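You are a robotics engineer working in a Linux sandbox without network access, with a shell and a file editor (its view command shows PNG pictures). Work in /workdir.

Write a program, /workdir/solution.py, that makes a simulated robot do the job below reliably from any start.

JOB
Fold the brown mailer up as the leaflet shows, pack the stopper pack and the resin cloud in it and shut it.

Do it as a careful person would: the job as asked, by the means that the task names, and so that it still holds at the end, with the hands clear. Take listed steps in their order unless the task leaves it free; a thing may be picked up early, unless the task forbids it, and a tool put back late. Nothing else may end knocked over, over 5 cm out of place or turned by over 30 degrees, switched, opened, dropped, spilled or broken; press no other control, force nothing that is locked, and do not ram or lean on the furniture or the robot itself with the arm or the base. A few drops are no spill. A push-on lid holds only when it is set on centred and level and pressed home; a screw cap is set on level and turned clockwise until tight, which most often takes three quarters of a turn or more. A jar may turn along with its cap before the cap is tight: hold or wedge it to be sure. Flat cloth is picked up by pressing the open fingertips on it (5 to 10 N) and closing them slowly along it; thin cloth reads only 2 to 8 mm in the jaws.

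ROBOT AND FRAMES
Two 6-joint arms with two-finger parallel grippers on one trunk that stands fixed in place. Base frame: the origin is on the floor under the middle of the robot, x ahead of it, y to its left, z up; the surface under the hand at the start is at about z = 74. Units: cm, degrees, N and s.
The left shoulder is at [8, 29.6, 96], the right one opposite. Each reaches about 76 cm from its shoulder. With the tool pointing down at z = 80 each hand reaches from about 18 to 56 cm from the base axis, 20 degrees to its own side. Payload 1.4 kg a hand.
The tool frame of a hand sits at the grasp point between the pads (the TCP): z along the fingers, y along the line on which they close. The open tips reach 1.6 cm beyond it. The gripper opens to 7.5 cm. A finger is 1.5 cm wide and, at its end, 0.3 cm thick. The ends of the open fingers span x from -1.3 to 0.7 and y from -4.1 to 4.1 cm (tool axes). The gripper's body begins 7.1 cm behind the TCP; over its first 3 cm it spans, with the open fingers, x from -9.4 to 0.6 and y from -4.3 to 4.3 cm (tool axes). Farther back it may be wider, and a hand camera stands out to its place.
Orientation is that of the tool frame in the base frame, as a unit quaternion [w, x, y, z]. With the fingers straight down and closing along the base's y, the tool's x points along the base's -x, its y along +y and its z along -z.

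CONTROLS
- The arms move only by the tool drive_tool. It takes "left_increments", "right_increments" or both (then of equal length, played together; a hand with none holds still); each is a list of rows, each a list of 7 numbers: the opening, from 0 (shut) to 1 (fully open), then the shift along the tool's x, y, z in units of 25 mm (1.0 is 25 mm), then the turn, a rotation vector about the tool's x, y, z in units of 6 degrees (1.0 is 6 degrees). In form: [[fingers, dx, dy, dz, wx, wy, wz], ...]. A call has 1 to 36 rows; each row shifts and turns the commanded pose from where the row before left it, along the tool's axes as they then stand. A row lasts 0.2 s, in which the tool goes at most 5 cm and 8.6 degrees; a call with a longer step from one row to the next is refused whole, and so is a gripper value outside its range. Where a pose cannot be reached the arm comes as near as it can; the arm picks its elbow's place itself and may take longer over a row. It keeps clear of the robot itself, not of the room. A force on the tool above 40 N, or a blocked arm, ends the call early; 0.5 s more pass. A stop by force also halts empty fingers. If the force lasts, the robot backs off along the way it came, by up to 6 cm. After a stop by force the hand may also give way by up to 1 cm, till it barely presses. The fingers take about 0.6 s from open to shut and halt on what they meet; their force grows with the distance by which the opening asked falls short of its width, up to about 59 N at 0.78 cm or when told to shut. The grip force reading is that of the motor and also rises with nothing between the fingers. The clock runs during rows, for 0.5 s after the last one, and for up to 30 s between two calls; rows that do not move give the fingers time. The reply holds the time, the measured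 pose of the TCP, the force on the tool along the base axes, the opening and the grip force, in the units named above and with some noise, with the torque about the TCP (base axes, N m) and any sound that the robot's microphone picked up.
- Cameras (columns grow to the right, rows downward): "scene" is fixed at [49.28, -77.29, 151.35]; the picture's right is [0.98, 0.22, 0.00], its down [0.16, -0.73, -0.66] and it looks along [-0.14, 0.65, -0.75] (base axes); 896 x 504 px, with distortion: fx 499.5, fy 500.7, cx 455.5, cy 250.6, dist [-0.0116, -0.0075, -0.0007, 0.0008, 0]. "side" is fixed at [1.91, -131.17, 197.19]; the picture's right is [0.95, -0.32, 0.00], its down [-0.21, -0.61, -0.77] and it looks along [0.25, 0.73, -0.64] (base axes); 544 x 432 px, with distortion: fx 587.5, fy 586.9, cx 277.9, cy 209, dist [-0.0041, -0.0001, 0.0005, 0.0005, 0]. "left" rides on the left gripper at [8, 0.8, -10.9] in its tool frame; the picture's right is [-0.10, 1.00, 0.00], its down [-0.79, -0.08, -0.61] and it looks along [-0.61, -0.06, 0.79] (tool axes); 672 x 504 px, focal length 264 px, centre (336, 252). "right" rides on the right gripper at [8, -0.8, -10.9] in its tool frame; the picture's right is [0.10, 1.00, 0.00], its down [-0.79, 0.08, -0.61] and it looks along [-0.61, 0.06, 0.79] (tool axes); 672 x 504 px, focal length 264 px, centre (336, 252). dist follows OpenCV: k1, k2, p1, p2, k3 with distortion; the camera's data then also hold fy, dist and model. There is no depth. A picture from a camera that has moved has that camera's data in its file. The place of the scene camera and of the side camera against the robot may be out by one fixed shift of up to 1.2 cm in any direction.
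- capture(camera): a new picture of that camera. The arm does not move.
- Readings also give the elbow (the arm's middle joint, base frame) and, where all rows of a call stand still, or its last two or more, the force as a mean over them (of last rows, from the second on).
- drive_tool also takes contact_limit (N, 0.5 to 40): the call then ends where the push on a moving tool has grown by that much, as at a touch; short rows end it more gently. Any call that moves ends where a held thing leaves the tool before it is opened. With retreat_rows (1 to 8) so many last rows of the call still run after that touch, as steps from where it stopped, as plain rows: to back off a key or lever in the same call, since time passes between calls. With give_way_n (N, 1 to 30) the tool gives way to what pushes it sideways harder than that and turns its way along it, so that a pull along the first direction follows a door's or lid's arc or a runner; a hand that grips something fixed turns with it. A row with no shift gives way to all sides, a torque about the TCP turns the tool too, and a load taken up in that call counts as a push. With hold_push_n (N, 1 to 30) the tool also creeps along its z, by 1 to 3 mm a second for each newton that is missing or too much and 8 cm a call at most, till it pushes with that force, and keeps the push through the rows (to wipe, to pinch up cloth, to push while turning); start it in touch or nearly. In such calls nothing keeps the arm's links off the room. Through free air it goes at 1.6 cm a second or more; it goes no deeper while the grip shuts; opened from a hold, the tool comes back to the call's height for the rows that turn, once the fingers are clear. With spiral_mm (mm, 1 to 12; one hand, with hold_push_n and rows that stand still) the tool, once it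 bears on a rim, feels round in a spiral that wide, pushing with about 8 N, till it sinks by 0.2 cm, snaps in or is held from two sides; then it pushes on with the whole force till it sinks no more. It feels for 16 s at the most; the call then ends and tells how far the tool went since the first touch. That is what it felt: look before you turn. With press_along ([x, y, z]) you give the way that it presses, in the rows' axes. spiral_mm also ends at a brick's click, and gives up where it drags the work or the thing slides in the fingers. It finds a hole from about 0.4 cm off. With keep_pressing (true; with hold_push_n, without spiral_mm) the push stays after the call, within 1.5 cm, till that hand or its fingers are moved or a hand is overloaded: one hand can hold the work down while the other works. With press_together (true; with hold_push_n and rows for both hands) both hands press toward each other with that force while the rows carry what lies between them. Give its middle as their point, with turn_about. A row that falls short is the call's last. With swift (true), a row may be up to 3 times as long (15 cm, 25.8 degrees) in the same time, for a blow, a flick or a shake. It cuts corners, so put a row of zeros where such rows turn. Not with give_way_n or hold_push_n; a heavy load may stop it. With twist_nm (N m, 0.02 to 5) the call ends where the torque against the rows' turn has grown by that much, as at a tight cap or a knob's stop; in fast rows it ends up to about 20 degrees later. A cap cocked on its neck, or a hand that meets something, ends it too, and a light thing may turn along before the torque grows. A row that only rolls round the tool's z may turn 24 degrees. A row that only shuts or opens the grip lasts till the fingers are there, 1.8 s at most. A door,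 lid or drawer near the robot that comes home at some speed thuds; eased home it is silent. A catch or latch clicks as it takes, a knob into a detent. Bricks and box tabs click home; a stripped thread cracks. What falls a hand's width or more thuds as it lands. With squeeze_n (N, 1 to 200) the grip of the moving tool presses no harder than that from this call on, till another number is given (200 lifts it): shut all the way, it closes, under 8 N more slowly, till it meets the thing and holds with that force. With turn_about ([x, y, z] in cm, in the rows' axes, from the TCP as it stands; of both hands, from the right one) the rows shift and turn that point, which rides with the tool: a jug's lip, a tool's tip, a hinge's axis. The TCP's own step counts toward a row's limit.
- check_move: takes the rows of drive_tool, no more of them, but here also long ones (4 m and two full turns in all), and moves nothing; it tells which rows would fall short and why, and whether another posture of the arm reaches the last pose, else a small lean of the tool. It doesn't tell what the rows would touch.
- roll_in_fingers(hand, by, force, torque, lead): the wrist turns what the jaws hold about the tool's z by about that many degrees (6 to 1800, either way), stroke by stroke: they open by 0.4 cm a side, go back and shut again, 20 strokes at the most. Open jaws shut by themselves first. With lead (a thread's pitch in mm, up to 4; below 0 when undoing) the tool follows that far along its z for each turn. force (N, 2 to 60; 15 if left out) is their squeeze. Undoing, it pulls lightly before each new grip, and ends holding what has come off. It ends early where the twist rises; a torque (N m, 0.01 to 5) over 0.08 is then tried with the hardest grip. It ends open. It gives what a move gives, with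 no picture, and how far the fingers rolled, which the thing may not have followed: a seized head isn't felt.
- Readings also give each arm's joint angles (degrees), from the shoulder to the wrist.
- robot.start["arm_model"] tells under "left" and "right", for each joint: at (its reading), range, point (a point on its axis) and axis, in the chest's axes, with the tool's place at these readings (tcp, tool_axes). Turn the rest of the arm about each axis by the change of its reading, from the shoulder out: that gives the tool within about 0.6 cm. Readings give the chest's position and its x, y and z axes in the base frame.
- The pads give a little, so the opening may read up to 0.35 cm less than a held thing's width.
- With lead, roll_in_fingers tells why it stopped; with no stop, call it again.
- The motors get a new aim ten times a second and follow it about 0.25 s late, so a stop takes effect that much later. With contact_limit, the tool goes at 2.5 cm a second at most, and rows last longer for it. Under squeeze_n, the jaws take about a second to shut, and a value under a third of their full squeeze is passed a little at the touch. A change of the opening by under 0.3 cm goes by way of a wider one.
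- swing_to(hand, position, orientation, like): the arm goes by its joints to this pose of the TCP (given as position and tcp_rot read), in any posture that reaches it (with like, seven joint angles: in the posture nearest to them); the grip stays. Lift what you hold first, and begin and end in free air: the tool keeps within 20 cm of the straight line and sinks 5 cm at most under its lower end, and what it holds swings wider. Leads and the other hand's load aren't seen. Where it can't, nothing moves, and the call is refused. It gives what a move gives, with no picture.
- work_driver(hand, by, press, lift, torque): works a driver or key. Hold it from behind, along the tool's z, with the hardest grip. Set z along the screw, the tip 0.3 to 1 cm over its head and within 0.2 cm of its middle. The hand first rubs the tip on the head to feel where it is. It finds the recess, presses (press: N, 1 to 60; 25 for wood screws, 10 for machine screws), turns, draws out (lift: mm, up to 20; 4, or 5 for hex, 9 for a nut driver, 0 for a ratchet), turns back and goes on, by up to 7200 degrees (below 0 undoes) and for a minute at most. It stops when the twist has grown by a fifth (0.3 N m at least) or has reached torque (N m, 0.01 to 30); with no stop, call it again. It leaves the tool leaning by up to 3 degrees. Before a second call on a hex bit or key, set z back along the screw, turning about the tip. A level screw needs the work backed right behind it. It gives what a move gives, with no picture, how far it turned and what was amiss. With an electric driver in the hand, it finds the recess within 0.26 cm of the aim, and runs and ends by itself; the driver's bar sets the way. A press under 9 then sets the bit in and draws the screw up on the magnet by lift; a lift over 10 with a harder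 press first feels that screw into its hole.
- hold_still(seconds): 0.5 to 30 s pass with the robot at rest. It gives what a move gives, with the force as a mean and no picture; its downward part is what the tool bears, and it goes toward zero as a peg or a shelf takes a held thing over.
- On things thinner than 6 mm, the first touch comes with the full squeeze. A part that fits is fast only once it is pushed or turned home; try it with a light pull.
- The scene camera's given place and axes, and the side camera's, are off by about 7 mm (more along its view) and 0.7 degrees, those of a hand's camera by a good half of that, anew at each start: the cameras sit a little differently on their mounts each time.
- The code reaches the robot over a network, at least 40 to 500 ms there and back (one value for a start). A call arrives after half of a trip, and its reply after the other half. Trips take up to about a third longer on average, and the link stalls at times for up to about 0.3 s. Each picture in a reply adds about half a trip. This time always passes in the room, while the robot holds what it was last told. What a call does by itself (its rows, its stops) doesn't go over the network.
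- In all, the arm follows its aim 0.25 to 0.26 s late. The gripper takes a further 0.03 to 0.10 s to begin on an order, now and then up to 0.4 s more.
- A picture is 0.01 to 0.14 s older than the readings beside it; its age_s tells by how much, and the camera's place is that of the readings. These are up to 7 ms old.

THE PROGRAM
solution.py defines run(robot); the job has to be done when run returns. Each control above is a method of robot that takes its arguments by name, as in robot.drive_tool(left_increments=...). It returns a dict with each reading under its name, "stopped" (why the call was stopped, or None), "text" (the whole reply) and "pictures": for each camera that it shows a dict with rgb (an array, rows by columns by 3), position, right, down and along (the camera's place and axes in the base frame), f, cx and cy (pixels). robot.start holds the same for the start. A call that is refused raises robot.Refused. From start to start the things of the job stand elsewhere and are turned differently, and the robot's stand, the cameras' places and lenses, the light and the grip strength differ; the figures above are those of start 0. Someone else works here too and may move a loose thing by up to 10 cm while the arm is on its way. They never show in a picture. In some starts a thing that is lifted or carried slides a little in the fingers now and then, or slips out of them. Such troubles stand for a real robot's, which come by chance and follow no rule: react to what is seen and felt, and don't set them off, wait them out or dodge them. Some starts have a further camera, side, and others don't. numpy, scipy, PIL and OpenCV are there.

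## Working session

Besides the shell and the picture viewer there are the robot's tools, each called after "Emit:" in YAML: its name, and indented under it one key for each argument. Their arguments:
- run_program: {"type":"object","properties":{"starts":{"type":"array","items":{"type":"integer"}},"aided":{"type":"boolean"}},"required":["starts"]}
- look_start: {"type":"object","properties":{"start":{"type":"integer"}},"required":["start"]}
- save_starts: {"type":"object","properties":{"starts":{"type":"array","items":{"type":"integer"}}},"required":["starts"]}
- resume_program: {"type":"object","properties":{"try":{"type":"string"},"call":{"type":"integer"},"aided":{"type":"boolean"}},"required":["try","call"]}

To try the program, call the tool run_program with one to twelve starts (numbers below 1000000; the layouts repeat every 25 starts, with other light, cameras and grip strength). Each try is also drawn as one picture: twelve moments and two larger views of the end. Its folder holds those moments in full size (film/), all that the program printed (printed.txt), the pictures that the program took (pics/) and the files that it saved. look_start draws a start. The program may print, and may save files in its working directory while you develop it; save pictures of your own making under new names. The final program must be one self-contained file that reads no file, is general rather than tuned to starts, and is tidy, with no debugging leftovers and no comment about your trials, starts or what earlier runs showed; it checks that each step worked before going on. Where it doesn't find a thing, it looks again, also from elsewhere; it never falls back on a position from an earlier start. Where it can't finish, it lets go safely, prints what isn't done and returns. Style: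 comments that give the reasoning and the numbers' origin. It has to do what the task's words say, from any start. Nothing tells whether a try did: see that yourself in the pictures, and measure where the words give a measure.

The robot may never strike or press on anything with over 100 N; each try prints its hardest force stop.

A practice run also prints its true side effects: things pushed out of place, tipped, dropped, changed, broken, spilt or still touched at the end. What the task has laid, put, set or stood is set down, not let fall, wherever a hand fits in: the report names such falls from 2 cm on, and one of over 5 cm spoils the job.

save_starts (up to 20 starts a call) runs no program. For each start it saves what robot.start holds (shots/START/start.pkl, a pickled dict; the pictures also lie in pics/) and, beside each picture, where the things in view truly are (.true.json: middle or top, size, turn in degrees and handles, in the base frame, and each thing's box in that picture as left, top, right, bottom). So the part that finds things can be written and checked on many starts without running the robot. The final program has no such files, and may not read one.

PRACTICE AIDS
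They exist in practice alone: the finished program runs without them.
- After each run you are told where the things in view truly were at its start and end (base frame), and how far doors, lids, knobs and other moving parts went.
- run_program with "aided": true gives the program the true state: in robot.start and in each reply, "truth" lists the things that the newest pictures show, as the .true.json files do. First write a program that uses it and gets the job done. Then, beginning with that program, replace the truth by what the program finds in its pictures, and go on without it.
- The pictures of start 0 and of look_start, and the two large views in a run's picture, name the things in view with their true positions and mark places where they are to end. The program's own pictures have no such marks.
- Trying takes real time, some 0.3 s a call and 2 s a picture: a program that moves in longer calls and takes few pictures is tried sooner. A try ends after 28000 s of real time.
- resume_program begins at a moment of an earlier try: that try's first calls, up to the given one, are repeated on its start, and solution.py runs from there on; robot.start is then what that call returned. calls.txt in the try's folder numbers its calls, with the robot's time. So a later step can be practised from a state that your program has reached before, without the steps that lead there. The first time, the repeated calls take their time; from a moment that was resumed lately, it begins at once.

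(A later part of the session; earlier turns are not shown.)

Emit:
run_program:
  starts: [69,70,103,119,120,124,101,102,105,106,107,110]
  aided: true

```text
start 69: the program ran to its end; ended at 1331 s after 457 calls; force stops 0; side effects: none; picture: runs/088_start69/film.png
truly, at the start (base frame, cm): brown mailer middle [42.9, 29.2, 74.2], turned -4.0 degrees; stopper pack middle [65.5, 14.4, 75.0], turned 109.0 degrees; brown mailer inside top [42.9, 29.6, 74.3], turned -4.0 degrees; resin cloud middle [19.7, 52.7, 74.9], turned -164.0 degrees; brown mailer left lid wing middle [34.2, 46.4, 74.2], turned to -0.0 degrees (shut 90.0, open 0.0); brown mailer left back ear middle [32.8, 38.2, 74.2], turned to -0.0 degrees (shut 90.0, open 0.0); brown mailer left inner wall middle [24.1, 30.7, 74.2], turned to -0.0 degrees (shut 90.0, open 0.0); brown mailer left wall top middle [27.5, 30.4, 74.2], turned to -0.0 degrees (shut 90.0, open 0.0); brown mailer left outer wall middle [30.9, 30.1, 74.2], turned to -0.0 degrees (shut 90.0, open 0.0); brown mailer tuck flap middle [44.7, 53.4, 74.2], turned to 0.0 degrees (shut 90.0, open 0.0); brown mailer lid middle [44.1, 45.6, 74.2], turned to 0.0 degrees (shut 90.0, open 0.0); brown mailer back wall middle [43.5, 37.5, 74.2], turned to -0.1 degrees (shut 90.0, open 0.0); brown mailer left front ear middle [31.6, 21.9, 74.2], turned to -0.0 degrees (shut 90.0, open 0.0)
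truly, at the end (base frame, cm): brown mailer middle [54.8, 15.8, 74.1], turned -58.0 degrees; stopper pack middle [53.6, 18.7, 75.3], turned -146.0 degrees; brown mailer inside top [55.2, 16.0, 74.3], turned -58.0 degrees; resin cloud middle [56.9, 13.8, 75.2], turned -144.0 degrees; brown mailer left wall top middle [50.3, 23.0, 80.5], turned to 78.9 degrees (shut 90.0, open 0.0); brown mailer left front ear middle [47.8, 21.5, 77.2], turned to 89.5 degrees (shut 90.0, open 0.0); brown mailer left outer wall middle [50.1, 23.3, 77.3], turned to 89.7 degrees (shut 90.0, open 0.0); brown mailer left inner wall middle [50.5, 22.7, 77.5], turned to 100.4 degrees (shut 90.0, open 0.0); brown mailer left lid wing middle [50.9, 22.4, 78.0], turned to 90.5 degrees (shut 90.0, open 0.0); brown mailer left back ear middle [52.7, 24.5, 77.1], turned to 89.5 degrees (shut 90.0, open 0.0); brown mailer front wall middle [50.4, 13.0, 77.3], turned to 89.1 degrees (shut 90.0, open 0.0); brown mailer tuck flap middle [50.7, 13.2, 77.3], turned to 88.6 degrees (shut 90.0, open 0.0); brown mailer lid middle [54.9, 15.8, 80.3], turned to 91.0 degrees (shut 90.0, open 0.0); brown mailer back wall middle [59.1, 18.5, 77.3], turned to 91.2 degrees (shut 90.0, open 0.0); brown mailer right wall top middle [59.4, 8.6, 80.5], turned to 80.3 degrees (shut 90.0, open 0.0); brown mailer right front ear middle [56.9, 7.0, 77.2], turned to 89.5 degrees (shut 90.0, open 0.0)
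truly, parts that move: brown mailer left lid wing turns from 90 (shut) to 0 (open) degrees: -0 at the start, -14.6 to 163.7 on the way, 90.5 at the end; brown mailer left back ear turns from 90 (shut) to 0 (open) degrees: -0 at the start, -16.7 to 165.1 on the way, 89.5 at the end; brown mailer left inner wall turns from 90 (shut) to 0 (open) degrees: -0 at the start, -0 to 108.5 on the way, 100.4 at the end; brown mailer left wall top turns from 90 (shut) to 0 (open) degrees: -0 at the start, -0 to 88.8 on the way, 78.9 at the end; brown mailer left outer wall turns from 90 (shut) to 0 (open) degrees: -0 at the start, -0.7 to 90.4 on the way, 89.7 at the end; brown mailer tuck flap turns from 90 (shut) to 0 (open) degrees: 0 at the start, 0 to 127.1 on the way, 88.6 at the end; brown mailer lid turns from 90 (shut) to 0 (open) degrees: 0 at the start, -8 to 91.5 on the way, 91 at the end; brown mailer back wall turns from 90 (shut) to 0 (open) degrees: -0.1 at the start, -0.8 to 137.9 on the way, 91.2 at the end

start 70: the program ran to its end; ended at 502 s after 207 calls; force stops 0; side effects: none; picture: runs/088_start70/film.png
truly, at the start (base frame, cm): brown mailer middle [32.9, 18.0, 74.1], turned -38.0 degrees; stopper pack middle [53.7, -5.9, 75.0], turned 179.0 degrees; brown mailer inside top [33.1, 18.3, 74.3], turned -38.0 degrees; resin cloud middle [19.7, 46.2, 74.9], turned -151.0 degrees; brown mailer left lid wing middle [35.2, 37.1, 74.1], turned to 0.0 degrees (shut 90.0, open 0.0); brown mailer left back ear middle [29.5, 31.1, 74.1], turned to 0.0 degrees (shut 90.0, open 0.0); brown mailer lid middle [43.1, 30.9, 74.1], turned to -0.0 degrees (shut 90.0, open 0.0); brown mailer tuck flap middle [47.9, 37.0, 74.1], turned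 to -0.0 degrees (shut 90.0, open 0.0); brown mailer back wall middle [38.1, 24.6, 74.1], turned to -0.0 degrees (shut 90.0, open 0.0); brown mailer left wall top middle [20.7, 27.6, 74.1], turned to -0.0 degrees (shut 90.0, open 0.0); brown mailer left outer wall middle [23.5, 25.5, 74.1], turned to -0.0 degrees (shut 90.0, open 0.0); brown mailer left inner wall middle [18.1, 29.7, 74.1], turned to -0.0 degrees (shut 90.0, open 0.0); brown mailer right lid wing middle [50.9, 24.7, 74.1], turned to 0.0 degrees (shut 90.0, open 0.0); brown mailer right back ear middle [46.4, 17.8, 74.1], turned to 0.0 degrees (shut 90.0, open 0.0); brown mailer left front ear middle [19.4, 18.3, 74.1], turned to -0.0 degrees (shut 90.0, open 0.0); brown mailer front wall middle [27.8, 11.5, 74.1], turned to -0.0 degrees (shut 90.0, open 0.0)
truly, at the end (base frame, cm): brown mailer middle [43.8, 7.1, 74.2], turned -34.0 degrees; stopper pack middle [62.7, -15.2, 75.0], turned -166.0 degrees; brown mailer inside top [44.0, 7.4, 74.3], turned -34.0 degrees; resin cloud middle [27.7, 55.4, 74.9], turned 161.0 degrees; brown mailer left inner wall middle [28.1, 17.7, 74.2], turned to -0.0 degrees (shut 90.0, open 0.0); brown mailer left wall top middle [30.9, 15.8, 74.2], turned to -0.0 degrees (shut 90.0, open 0.0); brown mailer left back ear middle [39.4, 19.9, 74.2], turned to 0.4 degrees (shut 90.0, open 0.0); brown mailer left outer wall middle [33.8, 13.8, 74.2], turned to 0.2 degrees (shut 90.0, open 0.0); brown mailer left lid wing middle [44.7, 26.3, 74.2], turned to 0.2 degrees (shut 90.0, open 0.0); brown mailer left front ear middle [30.5, 6.7, 75.6], turned to 0.0 degrees (shut 90.0, open 0.0); brown mailer back wall middle [48.4, 14.0, 74.2], turned to -0.0 degrees (shut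 90.0, open 0.0); brown mailer lid middle [53.0, 20.7, 74.2], turned to 0.0 degrees (shut 90.0, open 0.0); brown mailer front wall middle [39.3, 0.6, 75.6], turned to 28.0 degrees (shut 90.0, open 0.0); brown mailer tuck flap middle [57.3, 27.2, 74.2], turned to 0.3 degrees (shut 90.0, open 0.0); brown mailer right front ear middle [48.3, -5.4, 75.6], turned to 0.2 degrees (shut 90.0, open 0.0); brown mailer right back ear middle [57.3, 7.8, 74.2], turned to 0.3 degrees (shut 90.0, open 0.0)
truly, parts that move: brown mailer left lid wing turns from 90 (shut) to 0 (open) degrees: 0 at the start, 0 to 0.3 on the way, 0.2 at the end; brown mailer left back ear turns from 90 (shut) to 0 (open) degrees: 0 at the start, 0 to 0.4 on the way, 0.4 at the end; brown mailer lid turns from 90 (shut) to 0 (open) degrees: -0 at the start, -0 to -0 on the way, 0 at the end; brown mailer tuck flap turns from 90 (shut) to 0 (open) degrees: -0 at the start, -0 to 0.4 on the way, 0.3 at the end; brown mailer back wall turns from 90 (shut) to 0 (open) degrees: -0 at the start, -0.1 to -0 on the way, -0 at the end; brown mailer left wall top turns from 90 (shut) to 0 (open) degrees: -0 at the start, -0 to -0 on the way, -0 at the end; brown mailer left outer wall turns from 90 (shut) to 0 (open) degrees: -0 at the start, -0 to 0.3 on the way, 0.2 at the end; brown mailer left inner wall turns from 90 (shut) to 0 (open) degrees: -0 at the start, -0 to -0 on the way, -0 at the end

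start 103: the program ran to its end; ended at 1129 s after 435 calls; force stops 0; side effects: none; picture: runs/088_start103/film.png
truly, at the start (base frame, cm): brown mailer middle [41.8, 30.9, 74.1], turned -25.0 degrees; stopper pack middle [54.5, 6.9, 75.0], turned 42.0 degrees; brown mailer inside top [41.9, 31.3, 74.3], turned -25.0 degrees; resin cloud middle [15.2, 49.8, 74.9], turned -90.0 degrees; brown mailer left inner wall middle [24.7, 39.1, 74.1], turned to -0.0 degrees (shut 90.0, open 0.0); brown mailer left wall top middle [27.8, 37.6, 74.1], turned to -0.0 degrees (shut 90.0, open 0.0); brown mailer left back ear middle [35.5, 42.9, 74.1], turned to 0.0 degrees (shut 90.0, open 0.0); brown mailer left outer wall middle [30.9, 36.1, 74.1], turned to -0.0 degrees (shut 90.0, open 0.0); brown mailer left lid wing middle [39.8, 50.1, 74.1], turned to 0.0 degrees (shut 90.0, open 0.0); brown mailer left front ear middle [28.5, 28.2, 74.1], turned to -0.0 degrees (shut 90.0, open 0.0); brown mailer back wall middle [45.3, 38.4, 74.1], turned to -0.0 degrees (shut 90.0, open 0.0); brown mailer lid middle [48.8, 45.8, 74.1], turned to -0.0 degrees (shut 90.0, open 0.0); brown mailer tuck flap middle [52.2, 52.8, 74.1], turned to -0.0 degrees (shut 90.0, open 0.0)
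truly, at the end (base frame, cm): brown mailer middle [50.2, 8.0, 74.1], turned -65.0 degrees; stopper pack middle [49.5, 11.4, 75.3], turned 21.0 degrees; brown mailer inside top [50.6, 8.2, 74.3], turned -65.0 degrees; resin cloud middle [52.0, 5.7, 75.2], turned -152.0 degrees; brown mailer left wall top middle [46.6, 15.7, 80.5], turned to 81.0 degrees (shut 90.0, open 0.0); brown mailer left front ear middle [43.9, 14.5, 77.2], turned to 89.5 degrees (shut 90.0, open 0.0); brown mailer left outer wall middle [46.5, 16.0, 77.3], turned to 89.6 degrees (shut 90.0, open 0.0); brown mailer left inner wall middle [46.8, 15.4, 77.5], turned to 98.3 degrees (shut 90.0, open 0.0); brown mailer left lid wing middle [47.1, 15.0, 77.9], turned to 90.7 degrees (shut 90.0, open 0.0); brown mailer left back ear middle [49.2, 16.9, 77.1], turned to 89.5 degrees (shut 90.0, open 0.0); brown mailer front wall middle [45.5, 5.8, 77.3], turned to 89.1 degrees (shut 90.0, open 0.0); brown mailer tuck flap middle [45.8, 5.9, 77.2], turned to 88.2 degrees (shut 90.0, open 0.0); brown mailer lid middle [50.2, 8.0, 80.2], turned to 91.4 degrees (shut 90.0, open 0.0); brown mailer back wall middle [54.8, 10.1, 77.3], turned to 91.2 degrees (shut 90.0, open 0.0); brown mailer right front ear middle [51.1, -1.0, 77.2], turned to 89.5 degrees (shut 90.0, open 0.0); brown mailer right wall top middle [53.8, 0.3, 80.5], turned to 80.1 degrees (shut 90.0, open 0.0)
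truly, parts that move: brown mailer left inner wall turns from 90 (shut) to 0 (open) degrees: -0 at the start, -0 to 101.8 on the way, 98.3 at the end; brown mailer left wall top turns from 90 (shut) to 0 (open) degrees: -0 at the start, -0.5 to 95 on the way, 81 at the end; brown mailer left back ear turns from 90 (shut) to 0 (open) degrees: 0 at the start, -17.9 to 159.5 on the way, 89.5 at the end; brown mailer left outer wall turns from 90 (shut) to 0 (open) degrees: -0 at the start, -0 to 90.4 on the way, 89.6 at the end; brown mailer left lid wing turns from 90 (shut) to 0 (open) degrees: 0 at the start, -20.7 to 172 on the way, 90.7 at the end; brown mailer left front ear turns from 90 (shut) to 0 (open) degrees: -0 at the start, -9.3 to 157.8 on the way, 89.5 at the end; brown mailer back wall turns from 90 (shut) to 0 (open) degrees: -0 at the start, -0.1 to 140.3 on the way, 91.2 at the end; brown mailer lid turns from 90 (shut) to 0 (open) degrees: -0 at the start, -1.5 to 91.5 on the way, 91.4 at the end

start 119: the program ran to its end; ended at 1066 s after 427 calls; force stops 0; side effects: none; picture: runs/088_start119/film.png
truly, at the start (base frame, cm): brown mailer middle [42.9, 29.2, 74.2], turned -4.0 degrees; stopper pack middle [65.5, 14.4, 75.0], turned 109.0 degrees; brown mailer inside top [42.9, 29.6, 74.3], turned -4.0 degrees; resin cloud middle [19.7, 52.7, 74.9], turned -164.0 degrees; brown mailer left lid wing middle [34.2, 46.4, 74.2], turned to -0.0 degrees (shut 90.0, open 0.0); brown mailer tuck flap middle [44.7, 53.4, 74.2], turned to 0.0 degrees (shut 90.0, open 0.0); brown mailer left back ear middle [32.8, 38.2, 74.2], turned to -0.0 degrees (shut 90.0, open 0.0); brown mailer lid middle [44.1, 45.6, 74.2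], turned to 0.0 degrees (shut 90.0, open 0.0); brown mailer left inner wall middle [24.1, 30.7, 74.2], turned to -0.0 degrees (shut 90.0, open 0.0); brown mailer left wall top middle [27.5, 30.4, 74.2], turned to -0.0 degrees (shut 90.0, open 0.0); brown mailer left outer wall middle [30.9, 30.1, 74.2], turned to -0.0 degrees (shut 90.0, open 0.0); brown mailer back wall middle [43.5, 37.5, 74.2], turned to -0.1 degrees (shut 90.0, open 0.0); brown mailer right lid wing middle [54.1, 44.9, 74.2], turned to -0.0 degrees (shut 90.0, open 0.0)
truly, at the end (base frame, cm): brown mailer middle [53.1, 17.2, 74.1], turned -79.0 degrees; stopper pack middle [52.4, 20.3, 75.3], turned -174.0 degrees; brown mailer inside top [53.5, 17.3, 74.3], turned -79.0 degrees; resin cloud middle [53.7, 13.8, 75.2], turned -172.0 degrees; brown mailer left front ear middle [48.2, 24.9, 77.4], turned to 89.4 degrees (shut 90.0, open 0.0); brown mailer left wall top middle [51.4, 25.6, 80.5], turned to 80.3 degrees (shut 90.0, open 0.0); brown mailer front wall middle [47.6, 16.1, 77.2], turned to 82.3 degrees (shut 90.0, open 0.0); brown mailer left outer wall middle [51.4, 25.9, 77.3], turned to 89.6 degrees (shut 90.0, open 0.0); brown mailer left inner wall middle [51.5, 25.2, 77.5], turned to 99.0 degrees (shut 90.0, open 0.0); brown mailer left lid wing middle [57.0, 28.2, 85.4], turned to 1.0 degrees (shut 90.0, open 0.0); brown mailer left back ear middle [54.5, 26.2, 77.3], turned to 89.4 degrees (shut 90.0, open 0.0); brown mailer tuck flap middle [59.8, 18.5, 93.1], turned to 0.3 degrees (shut 90.0, open 0.0); brown mailer lid middle [59.1, 18.4, 85.4], turned to -1.3 degrees (shut 90.0, open 0.0); brown mailer right front ear middle [51.5, 8.2, 77.4], turned to 89.6 degrees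 (shut 90.0, open 0.0); brown mailer right wall top middle [54.8, 8.8, 80.5], turned to 80.5 degrees (shut 90.0, open 0.0); brown mailer back wall middle [58.4, 18.3, 77.3], turned to 85.9 degrees (shut 90.0, open 0.0)
truly, parts that move: brown mailer left lid wing turns from 90 (shut) to 0 (open) degrees: -0 at the start, -0 to 1.4 on the way, 1 at the end; brown mailer tuck flap turns from 90 (shut) to 0 (open) degrees: 0 at the start, 0 to 0.5 on the way, 0.3 at the end; brown mailer left back ear turns from 90 (shut) to 0 (open) degrees: -0 at the start, -19.2 to 157.8 on the way, 89.4 at the end; brown mailer lid turns from 90 (shut) to 0 (open) degrees: 0 at the start, -1.3 to 4.5 on the way, -1.3 at the end; brown mailer left inner wall turns from 90 (shut) to 0 (open) degrees: -0 at the start, -0.1 to 110.2 on the way, 99 at the end; brown mailer left wall top turns from 90 (shut) to 0 (open) degrees: -0 at the start, -0.1 to 92 on the way, 80.3 at the end; brown mailer left outer wall turns from 90 (shut) to 0 (open) degrees: -0 at the start, -0.1 to 90.4 on the way, 89.6 at the end; brown mailer back wall turns from 90 (shut) to 0 (open) degrees: -0.1 at the start, -0.4 to 141.4 on the way, 85.9 at the end

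start 120: the program ran to its end; ended at 927 s after 367 calls; force stops 0; side effects: none; picture: runs/088_start120/film.png
truly, at the start (base frame, cm): brown mailer middle [32.9, 18.0, 74.1], turned -38.0 degrees; stopper pack middle [53.7, -5.9, 75.0], turned 179.0 degrees; brown mailer inside top [33.1, 18.4, 74.3], turned -38.0 degrees; resin cloud middle [19.6, 46.2, 74.9], turned -151.0 degrees; brown mailer left lid wing middle [35.2, 37.1, 74.1], turned to 0.0 degrees (shut 90.0, open 0.0); brown mailer left back ear middle [29.5, 31.1, 74.1], turned to 0.0 degrees (shut 90.0, open 0.0); brown mailer lid middle [43.1, 30.9, 74.1], turned to -0.0 degrees (shut 90.0, open 0.0); brown mailer tuck flap middle [47.9, 37.0, 74.1], turned to -0.0 degrees (shut 90.0, open 0.0); brown mailer back wall middle [38.0, 24.6, 74.1], turned to -0.0 degrees (shut 90.0, open 0.0); brown mailer left wall top middle [20.7, 27.6, 74.1], turned to -0.0 degrees (shut 90.0, open 0.0); brown mailer left outer wall middle [23.5, 25.5, 74.1], turned to -0.0 degrees (shut 90.0, open 0.0); brown mailer left inner wall middle [18.1, 29.7, 74.1], turned to -0.0 degrees (shut 90.0, open 0.0); brown mailer right lid wing middle [50.9, 24.7, 74.1], turned to 0.0 degrees (shut 90.0, open 0.0); brown mailer left front ear middle [19.4, 18.3, 74.1], turned to -0.0 degrees (shut 90.0, open 0.0); brown mailer right back ear middle [46.4, 17.8, 74.1], turned to 0.0 degrees (shut 90.0, open 0.0); brown mailer front wall middle [27.8, 11.6, 74.1], turned to -0.0 degrees (shut 90.0, open 0.0)
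truly, at the end (base frame, cm): brown mailer middle [50.8, 3.7, 74.1], turned -71.0 degrees; stopper pack middle [52.7, 0.9, 75.3], turned -162.0 degrees; brown mailer inside top [51.2, 3.8, 74.3], turned -71.0 degrees; resin cloud middle [50.2, 7.0, 75.2], turned -160.0 degrees; brown mailer left wall top middle [48.1, 11.8, 80.5], turned to 79.6 degrees (shut 90.0, open 0.0); brown mailer left front ear middle [45.3, 10.8, 77.2], turned to 89.5 degrees (shut 90.0, open 0.0); brown mailer left outer wall middle [48.0, 12.1, 77.3], turned to 89.6 degrees (shut 90.0, open 0.0); brown mailer left inner wall middle [48.2, 11.4, 77.5], turned to 99.6 degrees (shut 90.0, open 0.0); brown mailer left lid wing middle [48.5, 11.1, 77.9], turned to 89.4 degrees (shut 90.0, open 0.0); brown mailer left back ear middle [50.8, 12.7, 77.1], turned to 89.5 degrees (shut 90.0, open 0.0); brown mailer front wall middle [45.9, 2.0, 77.3], turned to 89.1 degrees (shut 90.0, open 0.0); brown mailer tuck flap middle [46.2, 2.1, 77.2], turned to 88.1 degrees (shut 90.0, open 0.0); brown mailer lid middle [50.9, 3.7, 80.2], turned to 91.5 degrees (shut 90.0, open 0.0); brown mailer right front ear middle [50.8, -5.3, 77.2], turned to 89.5 degrees (shut 90.0, open 0.0); brown mailer right wall top middle [53.6, -4.4, 80.5], turned to 80.6 degrees (shut 90.0, open 0.0); brown mailer right outer wall middle [53.7, -4.7, 77.3], turned to 89.6 degrees (shut 90.0, open 0.0)
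truly, parts that move: brown mailer left lid wing turns from 90 (shut) to 0 (open) degrees: 0 at the start, -24 to 172 on the way, 89.4 at the end; brown mailer left back ear turns from 90 (shut) to 0 (open) degrees: 0 at the start, -19.7 to 162.8 on the way, 89.5 at the end; brown mailer lid turns from 90 (shut) to 0 (open) degrees: -0 at the start, -1.1 to 91.6 on the way, 91.5 at the end; brown mailer tuck flap turns from 90 (shut) to 0 (open) degrees: -0 at the start, -0 to 122.4 on the way, 88.1 at the end; brown mailer back wall turns from 90 (shut) to 0 (open) degrees: -0 at the start, -0.1 to 138.8 on the way, 91.1 at the end; brown mailer left wall top turns from 90 (shut) to 0 (open) degrees: -0 at the start, -0 to 93.8 on the way, 79.6 at the end; brown mailer left outer wall turns from 90 (shut) to 0 (open) degrees: -0 at the start, -0.1 to 90.4 on the way, 89.6 at the end; brown mailer left inner wall turns from 90 (shut) to 0 (open) degrees: -0 at the start, -0 to 109.6 on the way, 99.6 at the end

start 124: the program ran to its end; ended at 180 s after 128 calls; force stops 0; side effects: none; picture: runs/088_start124/film.png
truly, at the start (base frame, cm): brown mailer middle [33.3, 36.8, 74.2], turned -135.0 degrees; stopper pack middle [47.8, 4.0, 75.0], turned -137.0 degrees; brown mailer inside top [33.6, 36.6, 74.3], turned -135.0 degrees; resin cloud middle [14.7, 56.0, 74.9], turned 50.0 degrees; brown mailer right lid wing middle [37.7, 18.1, 74.2], turned to -0.0 degrees (shut 90.0, open 0.0); brown mailer right back ear middle [31.4, 23.5, 74.2], turned to -0.0 degrees (shut 90.0, open 0.0); brown mailer right inner wall middle [19.9, 23.6, 74.2], turned to -0.0 degrees (shut 90.0, open 0.0); brown mailer right wall top middle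 [22.3, 26.0, 74.2], turned to -0.0 degrees (shut 90.0, open 0.0); brown mailer left front ear middle [35.2, 50.2, 74.2], turned to -0.0 degrees (shut 90.0, open 0.0); brown mailer front wall middle [27.5, 42.7, 74.2], turned to -0.0 degrees (shut 90.0, open 0.0); brown mailer right outer wall middle [24.8, 28.4, 74.2], turned to 0.0 degrees (shut 90.0, open 0.0); brown mailer lid middle [44.9, 25.1, 74.2], turned to -0.0 degrees (shut 90.0, open 0.0); brown mailer tuck flap middle [50.3, 19.6, 74.1], turned to 0.0 degrees (shut 90.0, open 0.0); brown mailer back wall middle [39.1, 30.9, 74.2], turned to -0.0 degrees (shut 90.0, open 0.0); brown mailer right front ear middle [19.9, 35.1, 74.2], turned to -0.0 degrees (shut 90.0, open 0.0); brown mailer left outer wall middle [41.8, 45.3, 74.2], turned to 0.0 degrees (shut 90.0, open 0.0)
truly, at the end (base frame, cm): brown mailer middle [33.3, 36.8, 74.2], turned -135.0 degrees; stopper pack middle [47.8, 4.0, 75.0], turned -137.0 degrees; brown mailer inside top [33.6, 36.6, 74.3], turned -135.0 degrees; resin cloud middle [14.7, 56.0, 74.9], turned 50.0 degrees; brown mailer right outer wall middle [24.8, 28.4, 74.2], turned to 0.0 degrees (shut 90.0, open 0.0); brown mailer right wall top middle [22.3, 26.0, 74.2], turned to -0.0 degrees (shut 90.0, open 0.0); brown mailer right inner wall middle [19.9, 23.6, 74.2], turned to -0.0 degrees (shut 90.0, open 0.0); brown mailer right front ear middle [19.9, 35.1, 74.2], turned to -0.0 degrees (shut 90.0, open 0.0); brown mailer right back ear middle [31.4, 23.5, 74.2], turned to -0.0 degrees (shut 90.0, open 0.0); brown mailer front wall middle [27.5, 42.7, 74.2], turned to -0.0 degrees (shut 90.0, open 0.0); brown mailer back wall middle [39.1, 30.9, 74.2], turned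 to -0.0 degrees (shut 90.0, open 0.0); brown mailer right lid wing middle [37.7, 18.1, 74.2], turned to -0.0 degrees (shut 90.0, open 0.0); brown mailer lid middle [44.9, 25.1, 74.2], turned to -0.0 degrees (shut 90.0, open 0.0); brown mailer left front ear middle [35.2, 50.2, 74.2], turned to -0.0 degrees (shut 90.0, open 0.0); brown mailer left outer wall middle [41.8, 45.3, 74.2], turned to 0.0 degrees (shut 90.0, open 0.0); brown mailer left back ear middle [46.7, 38.6, 74.2], turned to -0.0 degrees (shut 90.0, open 0.0)
truly, parts that move: brown mailer right lid wing turns from 90 (shut) to 0 (open) degrees: -0 at the start, -0 to -0 on the way, -0 at the end; brown mailer right back ear turns from 90 (shut) to 0 (open) degrees: -0 at the start, -0 to -0 on the way, -0 at the end; brown mailer right inner wall turns from 90 (shut) to 0 (open) degrees: -0 at the start, -0 to -0 on the way, -0 at the end; brown mailer right wall top turns from 90 (shut) to 0 (open) degrees: -0 at the start, -0 to -0 on the way, -0 at the end; brown mailer left front ear turns from 90 (shut) to 0 (open) degrees: -0 at the start, -0 to -0 on the way, -0 at the end; brown mailer front wall turns from 90 (shut) to 0 (open) degrees: -0 at the start, -0 to -0 on the way, -0 at the end; brown mailer right outer wall turns from 90 (shut) to 0 (open) degrees: 0 at the start, 0 to 0 on the way, 0 at the end; brown mailer lid turns from 90 (shut) to 0 (open) degrees: -0 at the start, -0 to -0 on the way, -0 at the end

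start 101: the program ran to its end; ended at 985 s after 369 calls; force stops 0; side effects: none; picture: runs/088_start101/film.png
truly, at the start (base frame, cm): brown mailer middle [38.2, 9.1, 74.2], turned -69.0 degrees; stopper pack middle [33.8, -15.6, 75.0], turned 65.0 degrees; brown mailer inside top [38.6, 9.3, 74.3], turned -69.0 degrees; resin cloud middle [37.4, 38.4, 74.9], turned 119.0 degrees; brown mailer right front ear middle [34.3, -3.8, 74.2], turned to -0.0 degrees (shut 90.0, open 0.0); brown mailer front wall middle [30.4, 6.2, 74.2], turned to -0.0 degrees (shut 90.0, open 0.0); brown mailer left inner wall middle [31.5, 26.8, 74.2], turned to -0.0 degrees (shut 90.0, open 0.0); brown mailer left wall top middle [32.7, 23.6, 74.2], turned to -0.0 degrees (shut 90.0, open 0.0); brown mailer left outer wall middle [34.0, 20.4, 74.2], turned to 0.0 degrees (shut 90.0, open 0.0); brown mailer right outer wall middle [42.4, -2.1, 74.2], turned to 0.0 degrees (shut 90.0, open 0.0); brown mailer right wall top middle [43.6, -5.4, 74.2], turned to -0.0 degrees (shut 90.0, open 0.0); brown mailer left front ear middle [26.8, 16.3, 74.2], turned to -0.0 degrees (shut 90.0, open 0.0); brown mailer left back ear middle [42.0, 22.1, 74.2], turned to -0.0 degrees (shut 90.0, open 0.0); brown mailer right inner wall middle [44.8, -8.6, 74.2], turned to -0.0 degrees (shut 90.0, open 0.0); brown mailer right back ear middle [49.6, 1.9, 74.2], turned to -0.0 degrees (shut 90.0, open 0.0); brown mailer back wall middle [46.0, 12.0, 74.2], turned to -0.0 degrees (shut 90.0, open 0.0)
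truly, at the end (base frame, cm): brown mailer middle [44.2, 4.1, 74.1], turned -104.0 degrees; stopper pack middle [44.1, 0.7, 75.3], turned -15.0 degrees; brown mailer inside top [44.6, 4.0, 74.3], turned -104.0 degrees; resin cloud middle [45.6, 7.6, 75.2], turned 168.0 degrees; brown mailer left front ear middle [43.5, 13.0, 77.2], turned to 89.5 degrees (shut 90.0, open 0.0); brown mailer left wall top middle [46.3, 12.3, 80.5], turned to 80.6 degrees (shut 90.0, open 0.0); round mirror middle [42.5, -43.0, 74.7], turned -90.0 degrees; brown mailer front wall middle [39.2, 5.3, 77.3], turned to 89.1 degrees (shut 90.0, open 0.0); brown mailer left outer wall middle [46.4, 12.7, 77.3], turned to 89.6 degrees (shut 90.0, open 0.0); brown mailer left inner wall middle [46.2, 12.0, 77.5], turned to 98.6 degrees (shut 90.0, open 0.0); brown mailer left lid wing middle [46.2, 11.4, 77.9], turned to 92.5 degrees (shut 90.0, open 0.0); brown mailer tuck flap middle [39.5, 5.3, 77.2], turned to 88.2 degrees (shut 90.0, open 0.0); brown mailer right wall top middle [42.1, -4.2, 80.5], turned to 80.5 degrees (shut 90.0, open 0.0); brown mailer right front ear middle [39.3, -3.5, 77.2], turned to 89.5 degrees (shut 90.0, open 0.0); brown mailer right outer wall middle [42.1, -4.5, 77.3], turned to 89.6 degrees (shut 90.0, open 0.0); long gold ray middle [30.9, -55.7, 74.6], turned 93.0 degrees
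truly, parts that move: brown mailer right front ear turns from 90 (shut) to 0 (open) degrees: -0 at the start, -8.2 to 153.8 on the way, 89.5 at the end; brown mailer front wall turns from 90 (shut) to 0 (open) degrees: -0 at the start, -0 to 140.5 on the way, 89.1 at the end; brown mailer left inner wall turns from 90 (shut) to 0 (open) degrees: -0 at the start, -0 to 110.5 on the way, 98.6 at the end; brown mailer left wall top turns from 90 (shut) to 0 (open) degrees: -0 at the start, -0.2 to 97.5 on the way, 80.6 at the end; brown mailer left outer wall turns from 90 (shut) to 0 (open) degrees: 0 at the start, -0.1 to 90.5 on the way, 89.6 at the end; brown mailer right outer wall turns from 90 (shut) to 0 (open) degrees: 0 at the start, -0.7 to 90.4 on the way, 89.6 at the end; brown mailer right wall top turns from 90 (shut) to 0 (open) degrees: -0 at the start, -0.1 to 99.3 on the way, 80.5 at the end; brown mailer left front ear turns from 90 (shut) to 0 (open) degrees: -0 at the start, -8.2 to 165.3 on the way, 89.5 at the end

start 102: the program ran to its end; ended at 918 s after 351 calls; force stops 0; side effects: none; picture: runs/088_start102/film.png
truly, at the start (base frame, cm): brown mailer middle [47.2, -2.8, 74.2], turned -55.0 degrees; stopper pack middle [42.5, -36.8, 75.0], turned 175.0 degrees; brown mailer inside top [47.5, -2.6, 74.3], turned -55.0 degrees; resin cloud middle [41.0, 30.4, 74.9], turned -33.0 degrees; brown mailer left inner wall middle [36.3, 12.6, 74.2], turned to -0.0 degrees (shut 90.0, open 0.0); brown mailer left wall top middle [38.3, 9.8, 74.2], turned to -0.0 degrees (shut 90.0, open 0.0); brown mailer left outer wall middle [40.3, 7.0, 74.2], turned to 0.0 degrees (shut 90.0, open 0.0); brown mailer left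 front ear middle [34.4, 1.3, 74.2], turned to -0.0 degrees (shut 90.0, open 0.0); brown mailer right front ear middle [46.7, -16.3, 74.2], turned to -0.0 degrees (shut 90.0, open 0.0); brown mailer front wall middle [40.5, -7.6, 74.2], turned to -0.0 degrees (shut 90.0, open 0.0); brown mailer left back ear middle [47.7, 10.7, 74.2], turned to -0.0 degrees (shut 90.0, open 0.0); brown mailer right outer wall middle [54.1, -12.6, 74.2], turned to 0.0 degrees (shut 90.0, open 0.0); brown mailer right wall top middle [56.1, -15.5, 74.2], turned to -0.0 degrees (shut 90.0, open 0.0); brown mailer left lid wing middle [54.9, 14.8, 74.2], turned to -0.0 degrees (shut 90.0, open 0.0); brown mailer right inner wall middle [58.1, -18.2, 74.2], turned to -0.0 degrees (shut 90.0, open 0.0); brown mailer back wall middle [54.0, 2.0, 74.2], turned to -0.0 degrees (shut 90.0, open 0.0)
truly, at the end (base frame, cm): brown mailer middle [47.9, -2.0, 74.1], turned -106.0 degrees; stopper pack middle [46.8, -5.9, 75.3], turned 154.0 degrees; brown mailer right wall top middle [45.6, -10.2, 80.5], turned to 81.2 degrees (shut 90.0, open 0.0); brown mailer right front ear middle [42.8, -9.4, 77.2], turned to 89.5 degrees (shut 90.0, open 0.0); brown mailer right outer wall middle [45.5, -10.5, 77.3], turned to 89.6 degrees (shut 90.0, open 0.0); brown mailer right inner wall middle [45.7, -9.8, 77.5], turned to 98.1 degrees (shut 90.0, open 0.0); brown mailer right lid wing middle [46.0, -9.4, 78.0], turned to 91.4 degrees (shut 90.0, open 0.0); brown mailer right back ear middle [48.3, -10.9, 77.1], turned to 89.5 degrees (shut 90.0, open 0.0); brown mailer left front ear middle [47.4, 7.0, 77.2], turned to 89.5 degrees (shut 90.0, open 0.0); brown mailer left wall top middle [50.3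, 6.2, 80.5], turned to 80.3 degrees (shut 90.0, open 0.0); brown mailer left outer wall middle [50.4, 6.5, 77.3], turned to 89.6 degrees (shut 90.0, open 0.0); brown mailer left inner wall middle [50.2, 5.8, 77.5], turned to 99.0 degrees (shut 90.0, open 0.0); brown mailer left lid wing middle [50.2, 5.4, 78.0], turned to 90.4 degrees (shut 90.0, open 0.0); brown mailer front wall middle [42.9, -0.6, 77.3], turned to 88.9 degrees (shut 90.0, open 0.0); brown mailer tuck flap middle [43.2, -0.6, 77.3], turned to 88.8 degrees (shut 90.0, open 0.0); round mirror middle [52.5, -43.0, 74.7], turned -90.0 degrees
truly, parts that move: brown mailer left inner wall turns from 90 (shut) to 0 (open) degrees: -0 at the start, -0 to 109 on the way, 99 at the end; brown mailer left wall top turns from 90 (shut) to 0 (open) degrees: -0 at the start, -0.1 to 92.8 on the way, 80.3 at the end; brown mailer left outer wall turns from 90 (shut) to 0 (open) degrees: 0 at the start, -0.2 to 90.4 on the way, 89.6 at the end; brown mailer left front ear turns from 90 (shut) to 0 (open) degrees: -0 at the start, -6.7 to 153.7 on the way, 89.5 at the end; brown mailer right front ear turns from 90 (shut) to 0 (open) degrees: -0 at the start, -6.7 to 163.7 on the way, 89.5 at the end; brown mailer front wall turns from 90 (shut) to 0 (open) degrees: -0 at the start, -0 to 139.6 on the way, 88.9 at the end; brown mailer left back ear turns from 90 (shut) to 0 (open) degrees: -0 at the start, -20.3 to 160.2 on the way, 89.4 at the end; brown mailer right outer wall turns from 90 (shut) to 0 (open) degrees: 0 at the start, -0.5 to 90.4 on the way, 89.6 at the end

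start 105: the program ran to its end; ended at 1024 s after 366 calls; force stops 0; side effects: none; picture: runs/088_start105/film.png
truly, at the start (base frame, cm): brown mailer middle [46.8, 10.2, 74.2], turned -106.0 degrees; stopper pack middle [38.6, -39.0, 75.0], turned -58.0 degrees; brown mailer inside top [47.2, 10.1, 74.3], turned -106.0 degrees; resin cloud middle [41.0, 35.0, 74.9], turned -106.0 degrees; brown mailer right inner wall middle [41.5, -7.9, 74.2], turned to -0.0 degrees (shut 90.0, open 0.0); brown mailer right wall top middle [42.5, -4.6, 74.2], turned to -0.0 degrees (shut 90.0, open 0.0); brown mailer right front ear middle [36.0, 2.2, 74.2], turned to -0.0 degrees (shut 90.0, open 0.0); brown mailer right outer wall middle [43.5, -1.3, 74.2], turned to 0.0 degrees (shut 90.0, open 0.0); brown mailer front wall middle [38.9, 12.5, 74.2], turned to -0.0 degrees (shut 90.0, open 0.0); brown mailer left front ear middle [42.0, 22.8, 74.2], turned to -0.0 degrees (shut 90.0, open 0.0); brown mailer right back ear middle [51.6, -2.4, 74.2], turned to -0.0 degrees (shut 90.0, open 0.0); brown mailer left outer wall middle [50.1, 21.8, 74.2], turned to 0.0 degrees (shut 90.0, open 0.0); brown mailer left wall top middle [51.1, 25.1, 74.2], turned to -0.0 degrees (shut 90.0, open 0.0); brown mailer back wall middle [54.8, 7.9, 74.2], turned to -0.0 degrees (shut 90.0, open 0.0); brown mailer right lid wing middle [59.8, -4.0, 74.2], turned to -0.0 degrees (shut 90.0, open 0.0); brown mailer left inner wall middle [52.1, 28.4, 74.2], turned to -0.0 degrees (shut 90.0, open 0.0)
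truly, at the end (base frame, cm): brown mailer middle [44.9, -1.5, 74.1], turned -105.0 degrees; stopper pack middle [44.4, -5.8, 75.3], turned -19.0 degrees; brown mailer inside top [45.3, -1.6, 74.3], turned -105.0 degrees; resin cloud middle [46.2, 1.2, 75.2], turned 166.0 degrees; brown mailer right wall top middle [42.7, -9.7, 80.5], turned to 81.7 degrees (shut 90.0, open 0.0); brown mailer right front ear middle [39.8, -8.9, 77.2], turned to 89.4 degrees (shut 90.0, open 0.0); brown mailer right outer wall middle [42.6, -10.0, 77.3], turned to 89.6 degrees (shut 90.0, open 0.0); brown mailer right inner wall middle [42.8, -9.3, 77.5], turned to 97.6 degrees (shut 90.0, open 0.0); brown mailer right lid wing middle [43.0, -8.9, 77.9], turned to 90.5 degrees (shut 90.0, open 0.0); brown mailer left front ear middle [44.3, 7.5, 77.2], turned to 89.5 degrees (shut 90.0, open 0.0); brown mailer right back ear middle [45.4, -10.4, 77.1], turned to 89.5 degrees (shut 90.0, open 0.0); brown mailer left wall top middle [47.2, 6.7, 80.5], turned to 79.3 degrees (shut 90.0, open 0.0); brown mailer left outer wall middle [47.3, 7.1, 77.3], turned to 89.7 degrees (shut 90.0, open 0.0); brown mailer left inner wall middle [47.1, 6.4, 77.5], turned to 99.9 degrees (shut 90.0, open 0.0); brown mailer left lid wing middle [47.1, 5.8, 77.9], turned to 94.0 degrees (shut 90.0, open 0.0); brown mailer front wall middle [39.9, -0.1, 77.3], turned to 89.1 degrees (shut 90.0, open 0.0)
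truly, parts that move: brown mailer right inner wall turns from 90 (shut) to 0 (open) degrees: -0 at the start, -0 to 110.8 on the way, 97.6 at the end; brown mailer right wall top turns from 90 (shut) to 0 (open) degrees: -0 at the start, -0 to 99.6 on the way, 81.7 at the end; brown mailer right front ear turns from 90 (shut) to 0 (open) degrees: -0 at the start, -7.6 to 157.2 on the way, 89.4 at the end; brown mailer right outer wall turns from 90 (shut) to 0 (open) degrees: 0 at the start, -1.1 to 90.4 on the way, 89.6 at the end; brown mailer front wall turns from 90 (shut) to 0 (open) degrees: -0 at the start, -0 to 140.2 on the way, 89.1 at the end; brown mailer left front ear turns from 90 (shut) to 0 (open) degrees: -0 at the start, -7.6 to 163.9 on the way, 89.5 at the end; brown mailer right back ear turns from 90 (shut) to 0 (open) degrees: -0 at the start, -5.8 to 157.4 on the way, 89.5 at the end; brown mailer left outer wall turns from 90 (shut) to 0 (open) degrees: 0 at the start, 0 to 90.4 on the way, 89.7 at the end

start 106: the program ran to its end; ended at 991 s after 380 calls; force stops 0; side effects: none; picture: runs/088_start106/film.png
truly, at the start (base frame, cm): brown mailer middle [50.3, 8.0, 74.1], turned -70.0 degrees; stopper pack middle [49.0, -21.1, 75.0], turned -112.0 degrees; brown mailer inside top [50.7, 8.2, 74.3], turned -70.0 degrees; resin cloud middle [52.2, 37.6, 74.9], turned 126.0 degrees; brown mailer left front ear middle [39.0, 15.3, 74.1], turned to -0.0 degrees (shut 90.0, open 0.0); brown mailer left wall top middle [45.0, 22.6, 74.1], turned to -0.0 degrees (shut 90.0, open 0.0); brown mailer left inner wall middle [43.8, 25.8, 74.1], turned to -0.0 degrees (shut 90.0, open 0.0); brown mailer left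 outer wall middle [46.2, 19.3, 74.1], turned to -0.0 degrees (shut 90.0, open 0.0); brown mailer front wall middle [42.6, 5.2, 74.1], turned to 0.0 degrees (shut 90.0, open 0.0); brown mailer right front ear middle [46.4, -4.9, 74.1], turned to -0.0 degrees (shut 90.0, open 0.0); brown mailer left back ear middle [54.3, 20.9, 74.1], turned to 0.0 degrees (shut 90.0, open 0.0); brown mailer back wall middle [58.1, 10.9, 74.1], turned to -0.0 degrees (shut 90.0, open 0.0); brown mailer right outer wall middle [54.4, -3.2, 74.1], turned to -0.0 degrees (shut 90.0, open 0.0); brown mailer left lid wing middle [62.3, 23.1, 74.1], turned to 0.0 degrees (shut 90.0, open 0.0); brown mailer right wall top middle [55.6, -6.5, 74.1], turned to -0.0 degrees (shut 90.0, open 0.0); brown mailer right inner wall middle [56.8, -9.7, 74.1], turned to -0.0 degrees (shut 90.0, open 0.0)
truly, at the end (base frame, cm): brown mailer middle [45.8, 1.5, 74.1], turned -78.0 degrees; stopper pack middle [47.3, -1.8, 75.3], turned -171.0 degrees; brown mailer inside top [46.2, 1.6, 74.3], turned -78.0 degrees; resin cloud middle [45.6, 4.5, 75.2], turned -166.0 degrees; brown mailer left wall top middle [43.9, 9.8, 80.5], turned to 81.2 degrees (shut 90.0, open 0.0); brown mailer left front ear middle [41.0, 9.2, 77.2], turned to 89.4 degrees (shut 90.0, open 0.0); brown mailer left outer wall middle [43.9, 10.1, 77.3], turned to 89.6 degrees (shut 90.0, open 0.0); brown mailer left inner wall middle [44.0, 9.4, 77.5], turned to 98.1 degrees (shut 90.0, open 0.0); brown mailer left lid wing middle [44.3, 9.0, 77.9], turned to 90.4 degrees (shut 90.0, open 0.0); brown mailer left back ear middle [46.7, 10.4, 77.1], turned to 89.5 degrees (shut 90.0, open 0.0); brown mailer right front ear middle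 [44.7, -7.5, 77.2], turned to 89.4 degrees (shut 90.0, open 0.0); brown mailer right wall top middle [47.6, -6.8, 80.5], turned to 81.9 degrees (shut 90.0, open 0.0); long gold ray middle [40.9, -50.7, 74.6], turned 93.0 degrees; brown mailer front wall middle [40.6, 0.4, 77.3], turned to 87.9 degrees (shut 90.0, open 0.0); brown mailer tuck flap middle [41.0, 0.4, 77.2], turned to 88.1 degrees (shut 90.0, open 0.0); brown mailer lid middle [45.8, 1.5, 80.2], turned to 91.5 degrees (shut 90.0, open 0.0)
truly, parts that move: brown mailer left front ear turns from 90 (shut) to 0 (open) degrees: -0 at the start, -9.8 to 158.4 on the way, 89.4 at the end; brown mailer left wall top turns from 90 (shut) to 0 (open) degrees: -0 at the start, -0.5 to 97.4 on the way, 81.2 at the end; brown mailer left inner wall turns from 90 (shut) to 0 (open) degrees: -0 at the start, -0 to 110.9 on the way, 98.1 at the end; brown mailer left outer wall turns from 90 (shut) to 0 (open) degrees: -0 at the start, -0.3 to 90.4 on the way, 89.6 at the end; brown mailer front wall turns from 90 (shut) to 0 (open) degrees: 0 at the start, 0 to 141.2 on the way, 87.9 at the end; brown mailer right front ear turns from 90 (shut) to 0 (open) degrees: -0 at the start, -9.8 to 160 on the way, 89.4 at the end; brown mailer left back ear turns from 90 (shut) to 0 (open) degrees: 0 at the start, -18.3 to 156 on the way, 89.5 at the end; brown mailer back wall turns from 90 (shut) to 0 (open) degrees: -0 at the start, -0.5 to 139.2 on the way, 91.2 at the end

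start 107: the program ran to its end; ended at 988 s after 363 calls; force stops 0; side effects: none; picture: runs/088_start107/film.png
truly, at the start (base frame, cm): brown mailer middle [38.6, 2.9, 74.1], turned -117.0 degrees; stopper pack middle [37.1, -33.3, 75.0], turned -101.0 degrees; brown mailer inside top [39.0, 2.7, 74.3], turned -117.0 degrees; resin cloud middle [36.6, 35.0, 74.9], turned 94.0 degrees; brown mailer right inner wall middle [30.1, -14.0, 74.1], turned to -0.0 degrees (shut 90.0, open 0.0); brown mailer right wall top middle [31.6, -11.0, 74.1], turned to -0.0 degrees (shut 90.0, open 0.0); brown mailer right outer wall middle [33.2, -7.9, 74.1], turned to -0.0 degrees (shut 90.0, open 0.0); brown mailer left front ear middle [36.1, 16.1, 74.1], turned to -0.0 degrees (shut 90.0, open 0.0); brown mailer front wall middle [31.2, 6.6, 74.1], turned to 0.0 degrees (shut 90.0, open 0.0); brown mailer right front ear middle [26.5, -3.1, 74.1], turned to -0.0 degrees (shut 90.0, open 0.0); brown mailer right back ear middle [41.0, -10.4, 74.1], turned to 0.0 degrees (shut 90.0, open 0.0); brown mailer left outer wall middle [44.0, 13.6, 74.1], turned to -0.0 degrees (shut 90.0, open 0.0); brown mailer left wall top middle [45.6, 16.7, 74.1], turned to -0.0 degrees (shut 90.0, open 0.0); brown mailer left inner wall middle [47.1, 19.7, 74.1], turned to -0.0 degrees (shut 90.0, open 0.0); brown mailer right lid wing middle [48.8, -13.5, 74.1], turned to 0.0 degrees (shut 90.0, open 0.0); brown mailer back wall middle [46.0, -0.9, 74.1], turned to -0.0 degrees (shut 90.0, open 0.0)
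truly, at the end (base frame, cm): brown mailer middle [47.0, 0.5, 74.1], turned -70.0 degrees; stopper pack middle [49.0, -2.9, 75.3], turned 19.0 degrees; brown mailer inside top [47.3, 0.6, 74.3], turned -70.0 degrees; resin cloud middle [46.3, 3.7, 75.2], turned 17.0 degrees; brown mailer left wall top middle [44.1, 8.5, 80.5], turned to 81.3 degrees (shut 90.0, open 0.0); brown mailer left front ear middle [41.3, 7.5, 77.2], turned to 89.4 degrees (shut 90.0, open 0.0); brown mailer left outer wall middle [44.0, 8.8, 77.3], turned to 89.6 degrees (shut 90.0, open 0.0); brown mailer left inner wall middle [44.2, 8.2, 77.5], turned to 97.9 degrees (shut 90.0, open 0.0); brown mailer left lid wing middle [44.5, 7.8, 77.9], turned to 90.5 degrees (shut 90.0, open 0.0); brown mailer left back ear middle [46.7, 9.5, 77.1], turned to 89.5 degrees (shut 90.0, open 0.0); round mirror middle [47.5, -43.0, 74.7], turned -90.0 degrees; brown mailer right front ear middle [47.1, -8.5, 77.2], turned to 89.4 degrees (shut 90.0, open 0.0); brown mailer right wall top middle [49.8, -7.5, 80.5], turned to 81.4 degrees (shut 90.0, open 0.0); long gold ray middle [35.9, -55.7, 74.6], turned 93.0 degrees; brown mailer front wall middle [42.1, -1.3, 77.3], turned to 88.9 degrees (shut 90.0, open 0.0); brown mailer tuck flap middle [42.4, -1.2, 77.2], turned to 88.1 degrees (shut 90.0, open 0.0)
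truly, parts that move: brown mailer right inner wall turns from 90 (shut) to 0 (open) degrees: -0 at the start, -0 to 110 on the way, 97.9 at the end; brown mailer right wall top turns from 90 (shut) to 0 (open) degrees: -0 at the start, -0.1 to 99.3 on the way, 81.4 at the end; brown mailer right outer wall turns from 90 (shut) to 0 (open) degrees: -0 at the start, -0.8 to 90.4 on the way, 89.6 at the end; brown mailer left front ear turns from 90 (shut) to 0 (open) degrees: -0 at the start, -8.5 to 159.5 on the way, 89.4 at the end; brown mailer front wall turns from 90 (shut) to 0 (open) degrees: 0 at the start, 0 to 140.6 on the way, 88.9 at the end; brown mailer right front ear turns from 90 (shut) to 0 (open) degrees: -0 at the start, -8.5 to 152.2 on the way, 89.4 at the end; brown mailer right back ear turns from 90 (shut) to 0 (open) degrees: 0 at the start, -5.5 to 154.2 on the way, 89.4 at the end; brown mailer left outer wall turns from 90 (shut) to 0 (open) degrees: -0 at the start, -0.1 to 90.5 on the way, 89.6 at the end

start 110: the program ran to its end; ended at 898 s after 358 calls; force stops 0; side effects: none; picture: runs/088_start110/film.png
truly, at the start (base frame, cm): brown mailer middle [48.6, -1.1, 74.1], turned -63.0 degrees; stopper pack middle [50.2, -27.7, 75.0], turned -59.0 degrees; brown mailer inside top [48.9, -0.9, 74.3], turned -63.0 degrees; resin cloud middle [40.6, 32.6, 74.9], turned -148.0 degrees; brown mailer left front ear middle [36.4, 4.7, 74.1], turned to -0.0 degrees (shut 90.0, open 0.0); brown mailer left inner wall middle [39.9, 15.6, 74.1], turned to -0.0 degrees (shut 90.0, open 0.0); brown mailer left wall top middle [41.5, 12.6, 74.1], turned to -0.0 degrees (shut 90.0, open 0.0); brown mailer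 left outer wall middle [43.1, 9.5, 74.1], turned to -0.0 degrees (shut 90.0, open 0.0); long gold ray middle [40.9, -60.7, 74.6], turned 93.0 degrees; brown mailer front wall middle [41.2, -4.9, 74.1], turned to 0.0 degrees (shut 90.0, open 0.0); long gold ray middle [46.1, -60.7, 74.6], turned 88.0 degrees; brown mailer left back ear middle [50.9, 12.2, 74.1], turned to 0.0 degrees (shut 90.0, open 0.0); round mirror middle [52.5, -48.0, 74.7], turned -90.0 degrees; long gold ray middle [51.0, -60.7, 74.6], turned 91.0 degrees; brown mailer right front ear middle [46.2, -14.4, 74.1], turned to -0.0 degrees (shut 90.0, open 0.0); brown mailer back wall middle [55.9, 2.7, 74.1], turned to -0.0 degrees (shut 90.0, open 0.0)
truly, at the end (base frame, cm): brown mailer middle [46.4, -0.9, 74.1], turned -105.0 degrees; stopper pack middle [46.1, -4.4, 75.3], turned -16.0 degrees; brown mailer inside top [46.8, -1.0, 74.3], turned -105.0 degrees; resin cloud middle [47.4, 2.1, 75.2], turned 171.0 degrees; brown mailer right wall top middle [44.2, -9.1, 80.5], turned to 81.2 degrees (shut 90.0, open 0.0); brown mailer right front ear middle [41.4, -8.3, 77.2], turned to 89.5 degrees (shut 90.0, open 0.0); brown mailer right outer wall middle [44.1, -9.4, 77.3], turned to 89.6 degrees (shut 90.0, open 0.0); brown mailer right inner wall middle [44.3, -8.7, 77.5], turned to 98.1 degrees (shut 90.0, open 0.0); brown mailer right lid wing middle [44.6, -8.3, 77.9], turned to 91.9 degrees (shut 90.0, open 0.0); brown mailer right back ear middle [46.9, -9.8, 77.1], turned to 89.5 degrees (shut 90.0, open 0.0); brown mailer left front ear middle [45.7, 8.1, 77.2], turned to 89.5 degrees (shut 90.0, open 0.0); brown mailer left wall top middle [48.5, 7.4, 80.5], turned to 79.9 degrees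 (shut 90.0, open 0.0); brown mailer front wall middle [41.3, 0.5, 77.3], turned to 89.1 degrees (shut 90.0, open 0.0); brown mailer left outer wall middle [48.6, 7.7, 77.3], turned to 89.6 degrees (shut 90.0, open 0.0); brown mailer tuck flap middle [41.6, 0.4, 77.2], turned to 88.2 degrees (shut 90.0, open 0.0); brown mailer lid middle [46.4, -0.9, 80.2], turned to 91.4 degrees (shut 90.0, open 0.0)
truly, parts that move: brown mailer left front ear turns from 90 (shut) to 0 (open) degrees: -0 at the start, -7.8 to 156.8 on the way, 89.5 at the end; brown mailer left inner wall turns from 90 (shut) to 0 (open) degrees: -0 at the start, -0.1 to 108.5 on the way, 99.4 at the end; brown mailer left wall top turns from 90 (shut) to 0 (open) degrees: -0 at the start, -0.1 to 94.2 on the way, 79.9 at the end; brown mailer left outer wall turns from 90 (shut) to 0 (open) degrees: -0 at the start, -0.1 to 90.4 on the way, 89.6 at the end; brown mailer front wall turns from 90 (shut) to 0 (open) degrees: 0 at the start, 0 to 140.2 on the way, 89.1 at the end; brown mailer left back ear turns from 90 (shut) to 0 (open) degrees: 0 at the start, -17.4 to 161.2 on the way, 89.5 at the end; brown mailer right front ear turns from 90 (shut) to 0 (open) degrees: -0 at the start, -7.8 to 163.7 on the way, 89.5 at the end; brown mailer back wall turns from 90 (shut) to 0 (open) degrees: -0 at the start, -0.3 to 138.7 on the way, 91.2 at the end
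```

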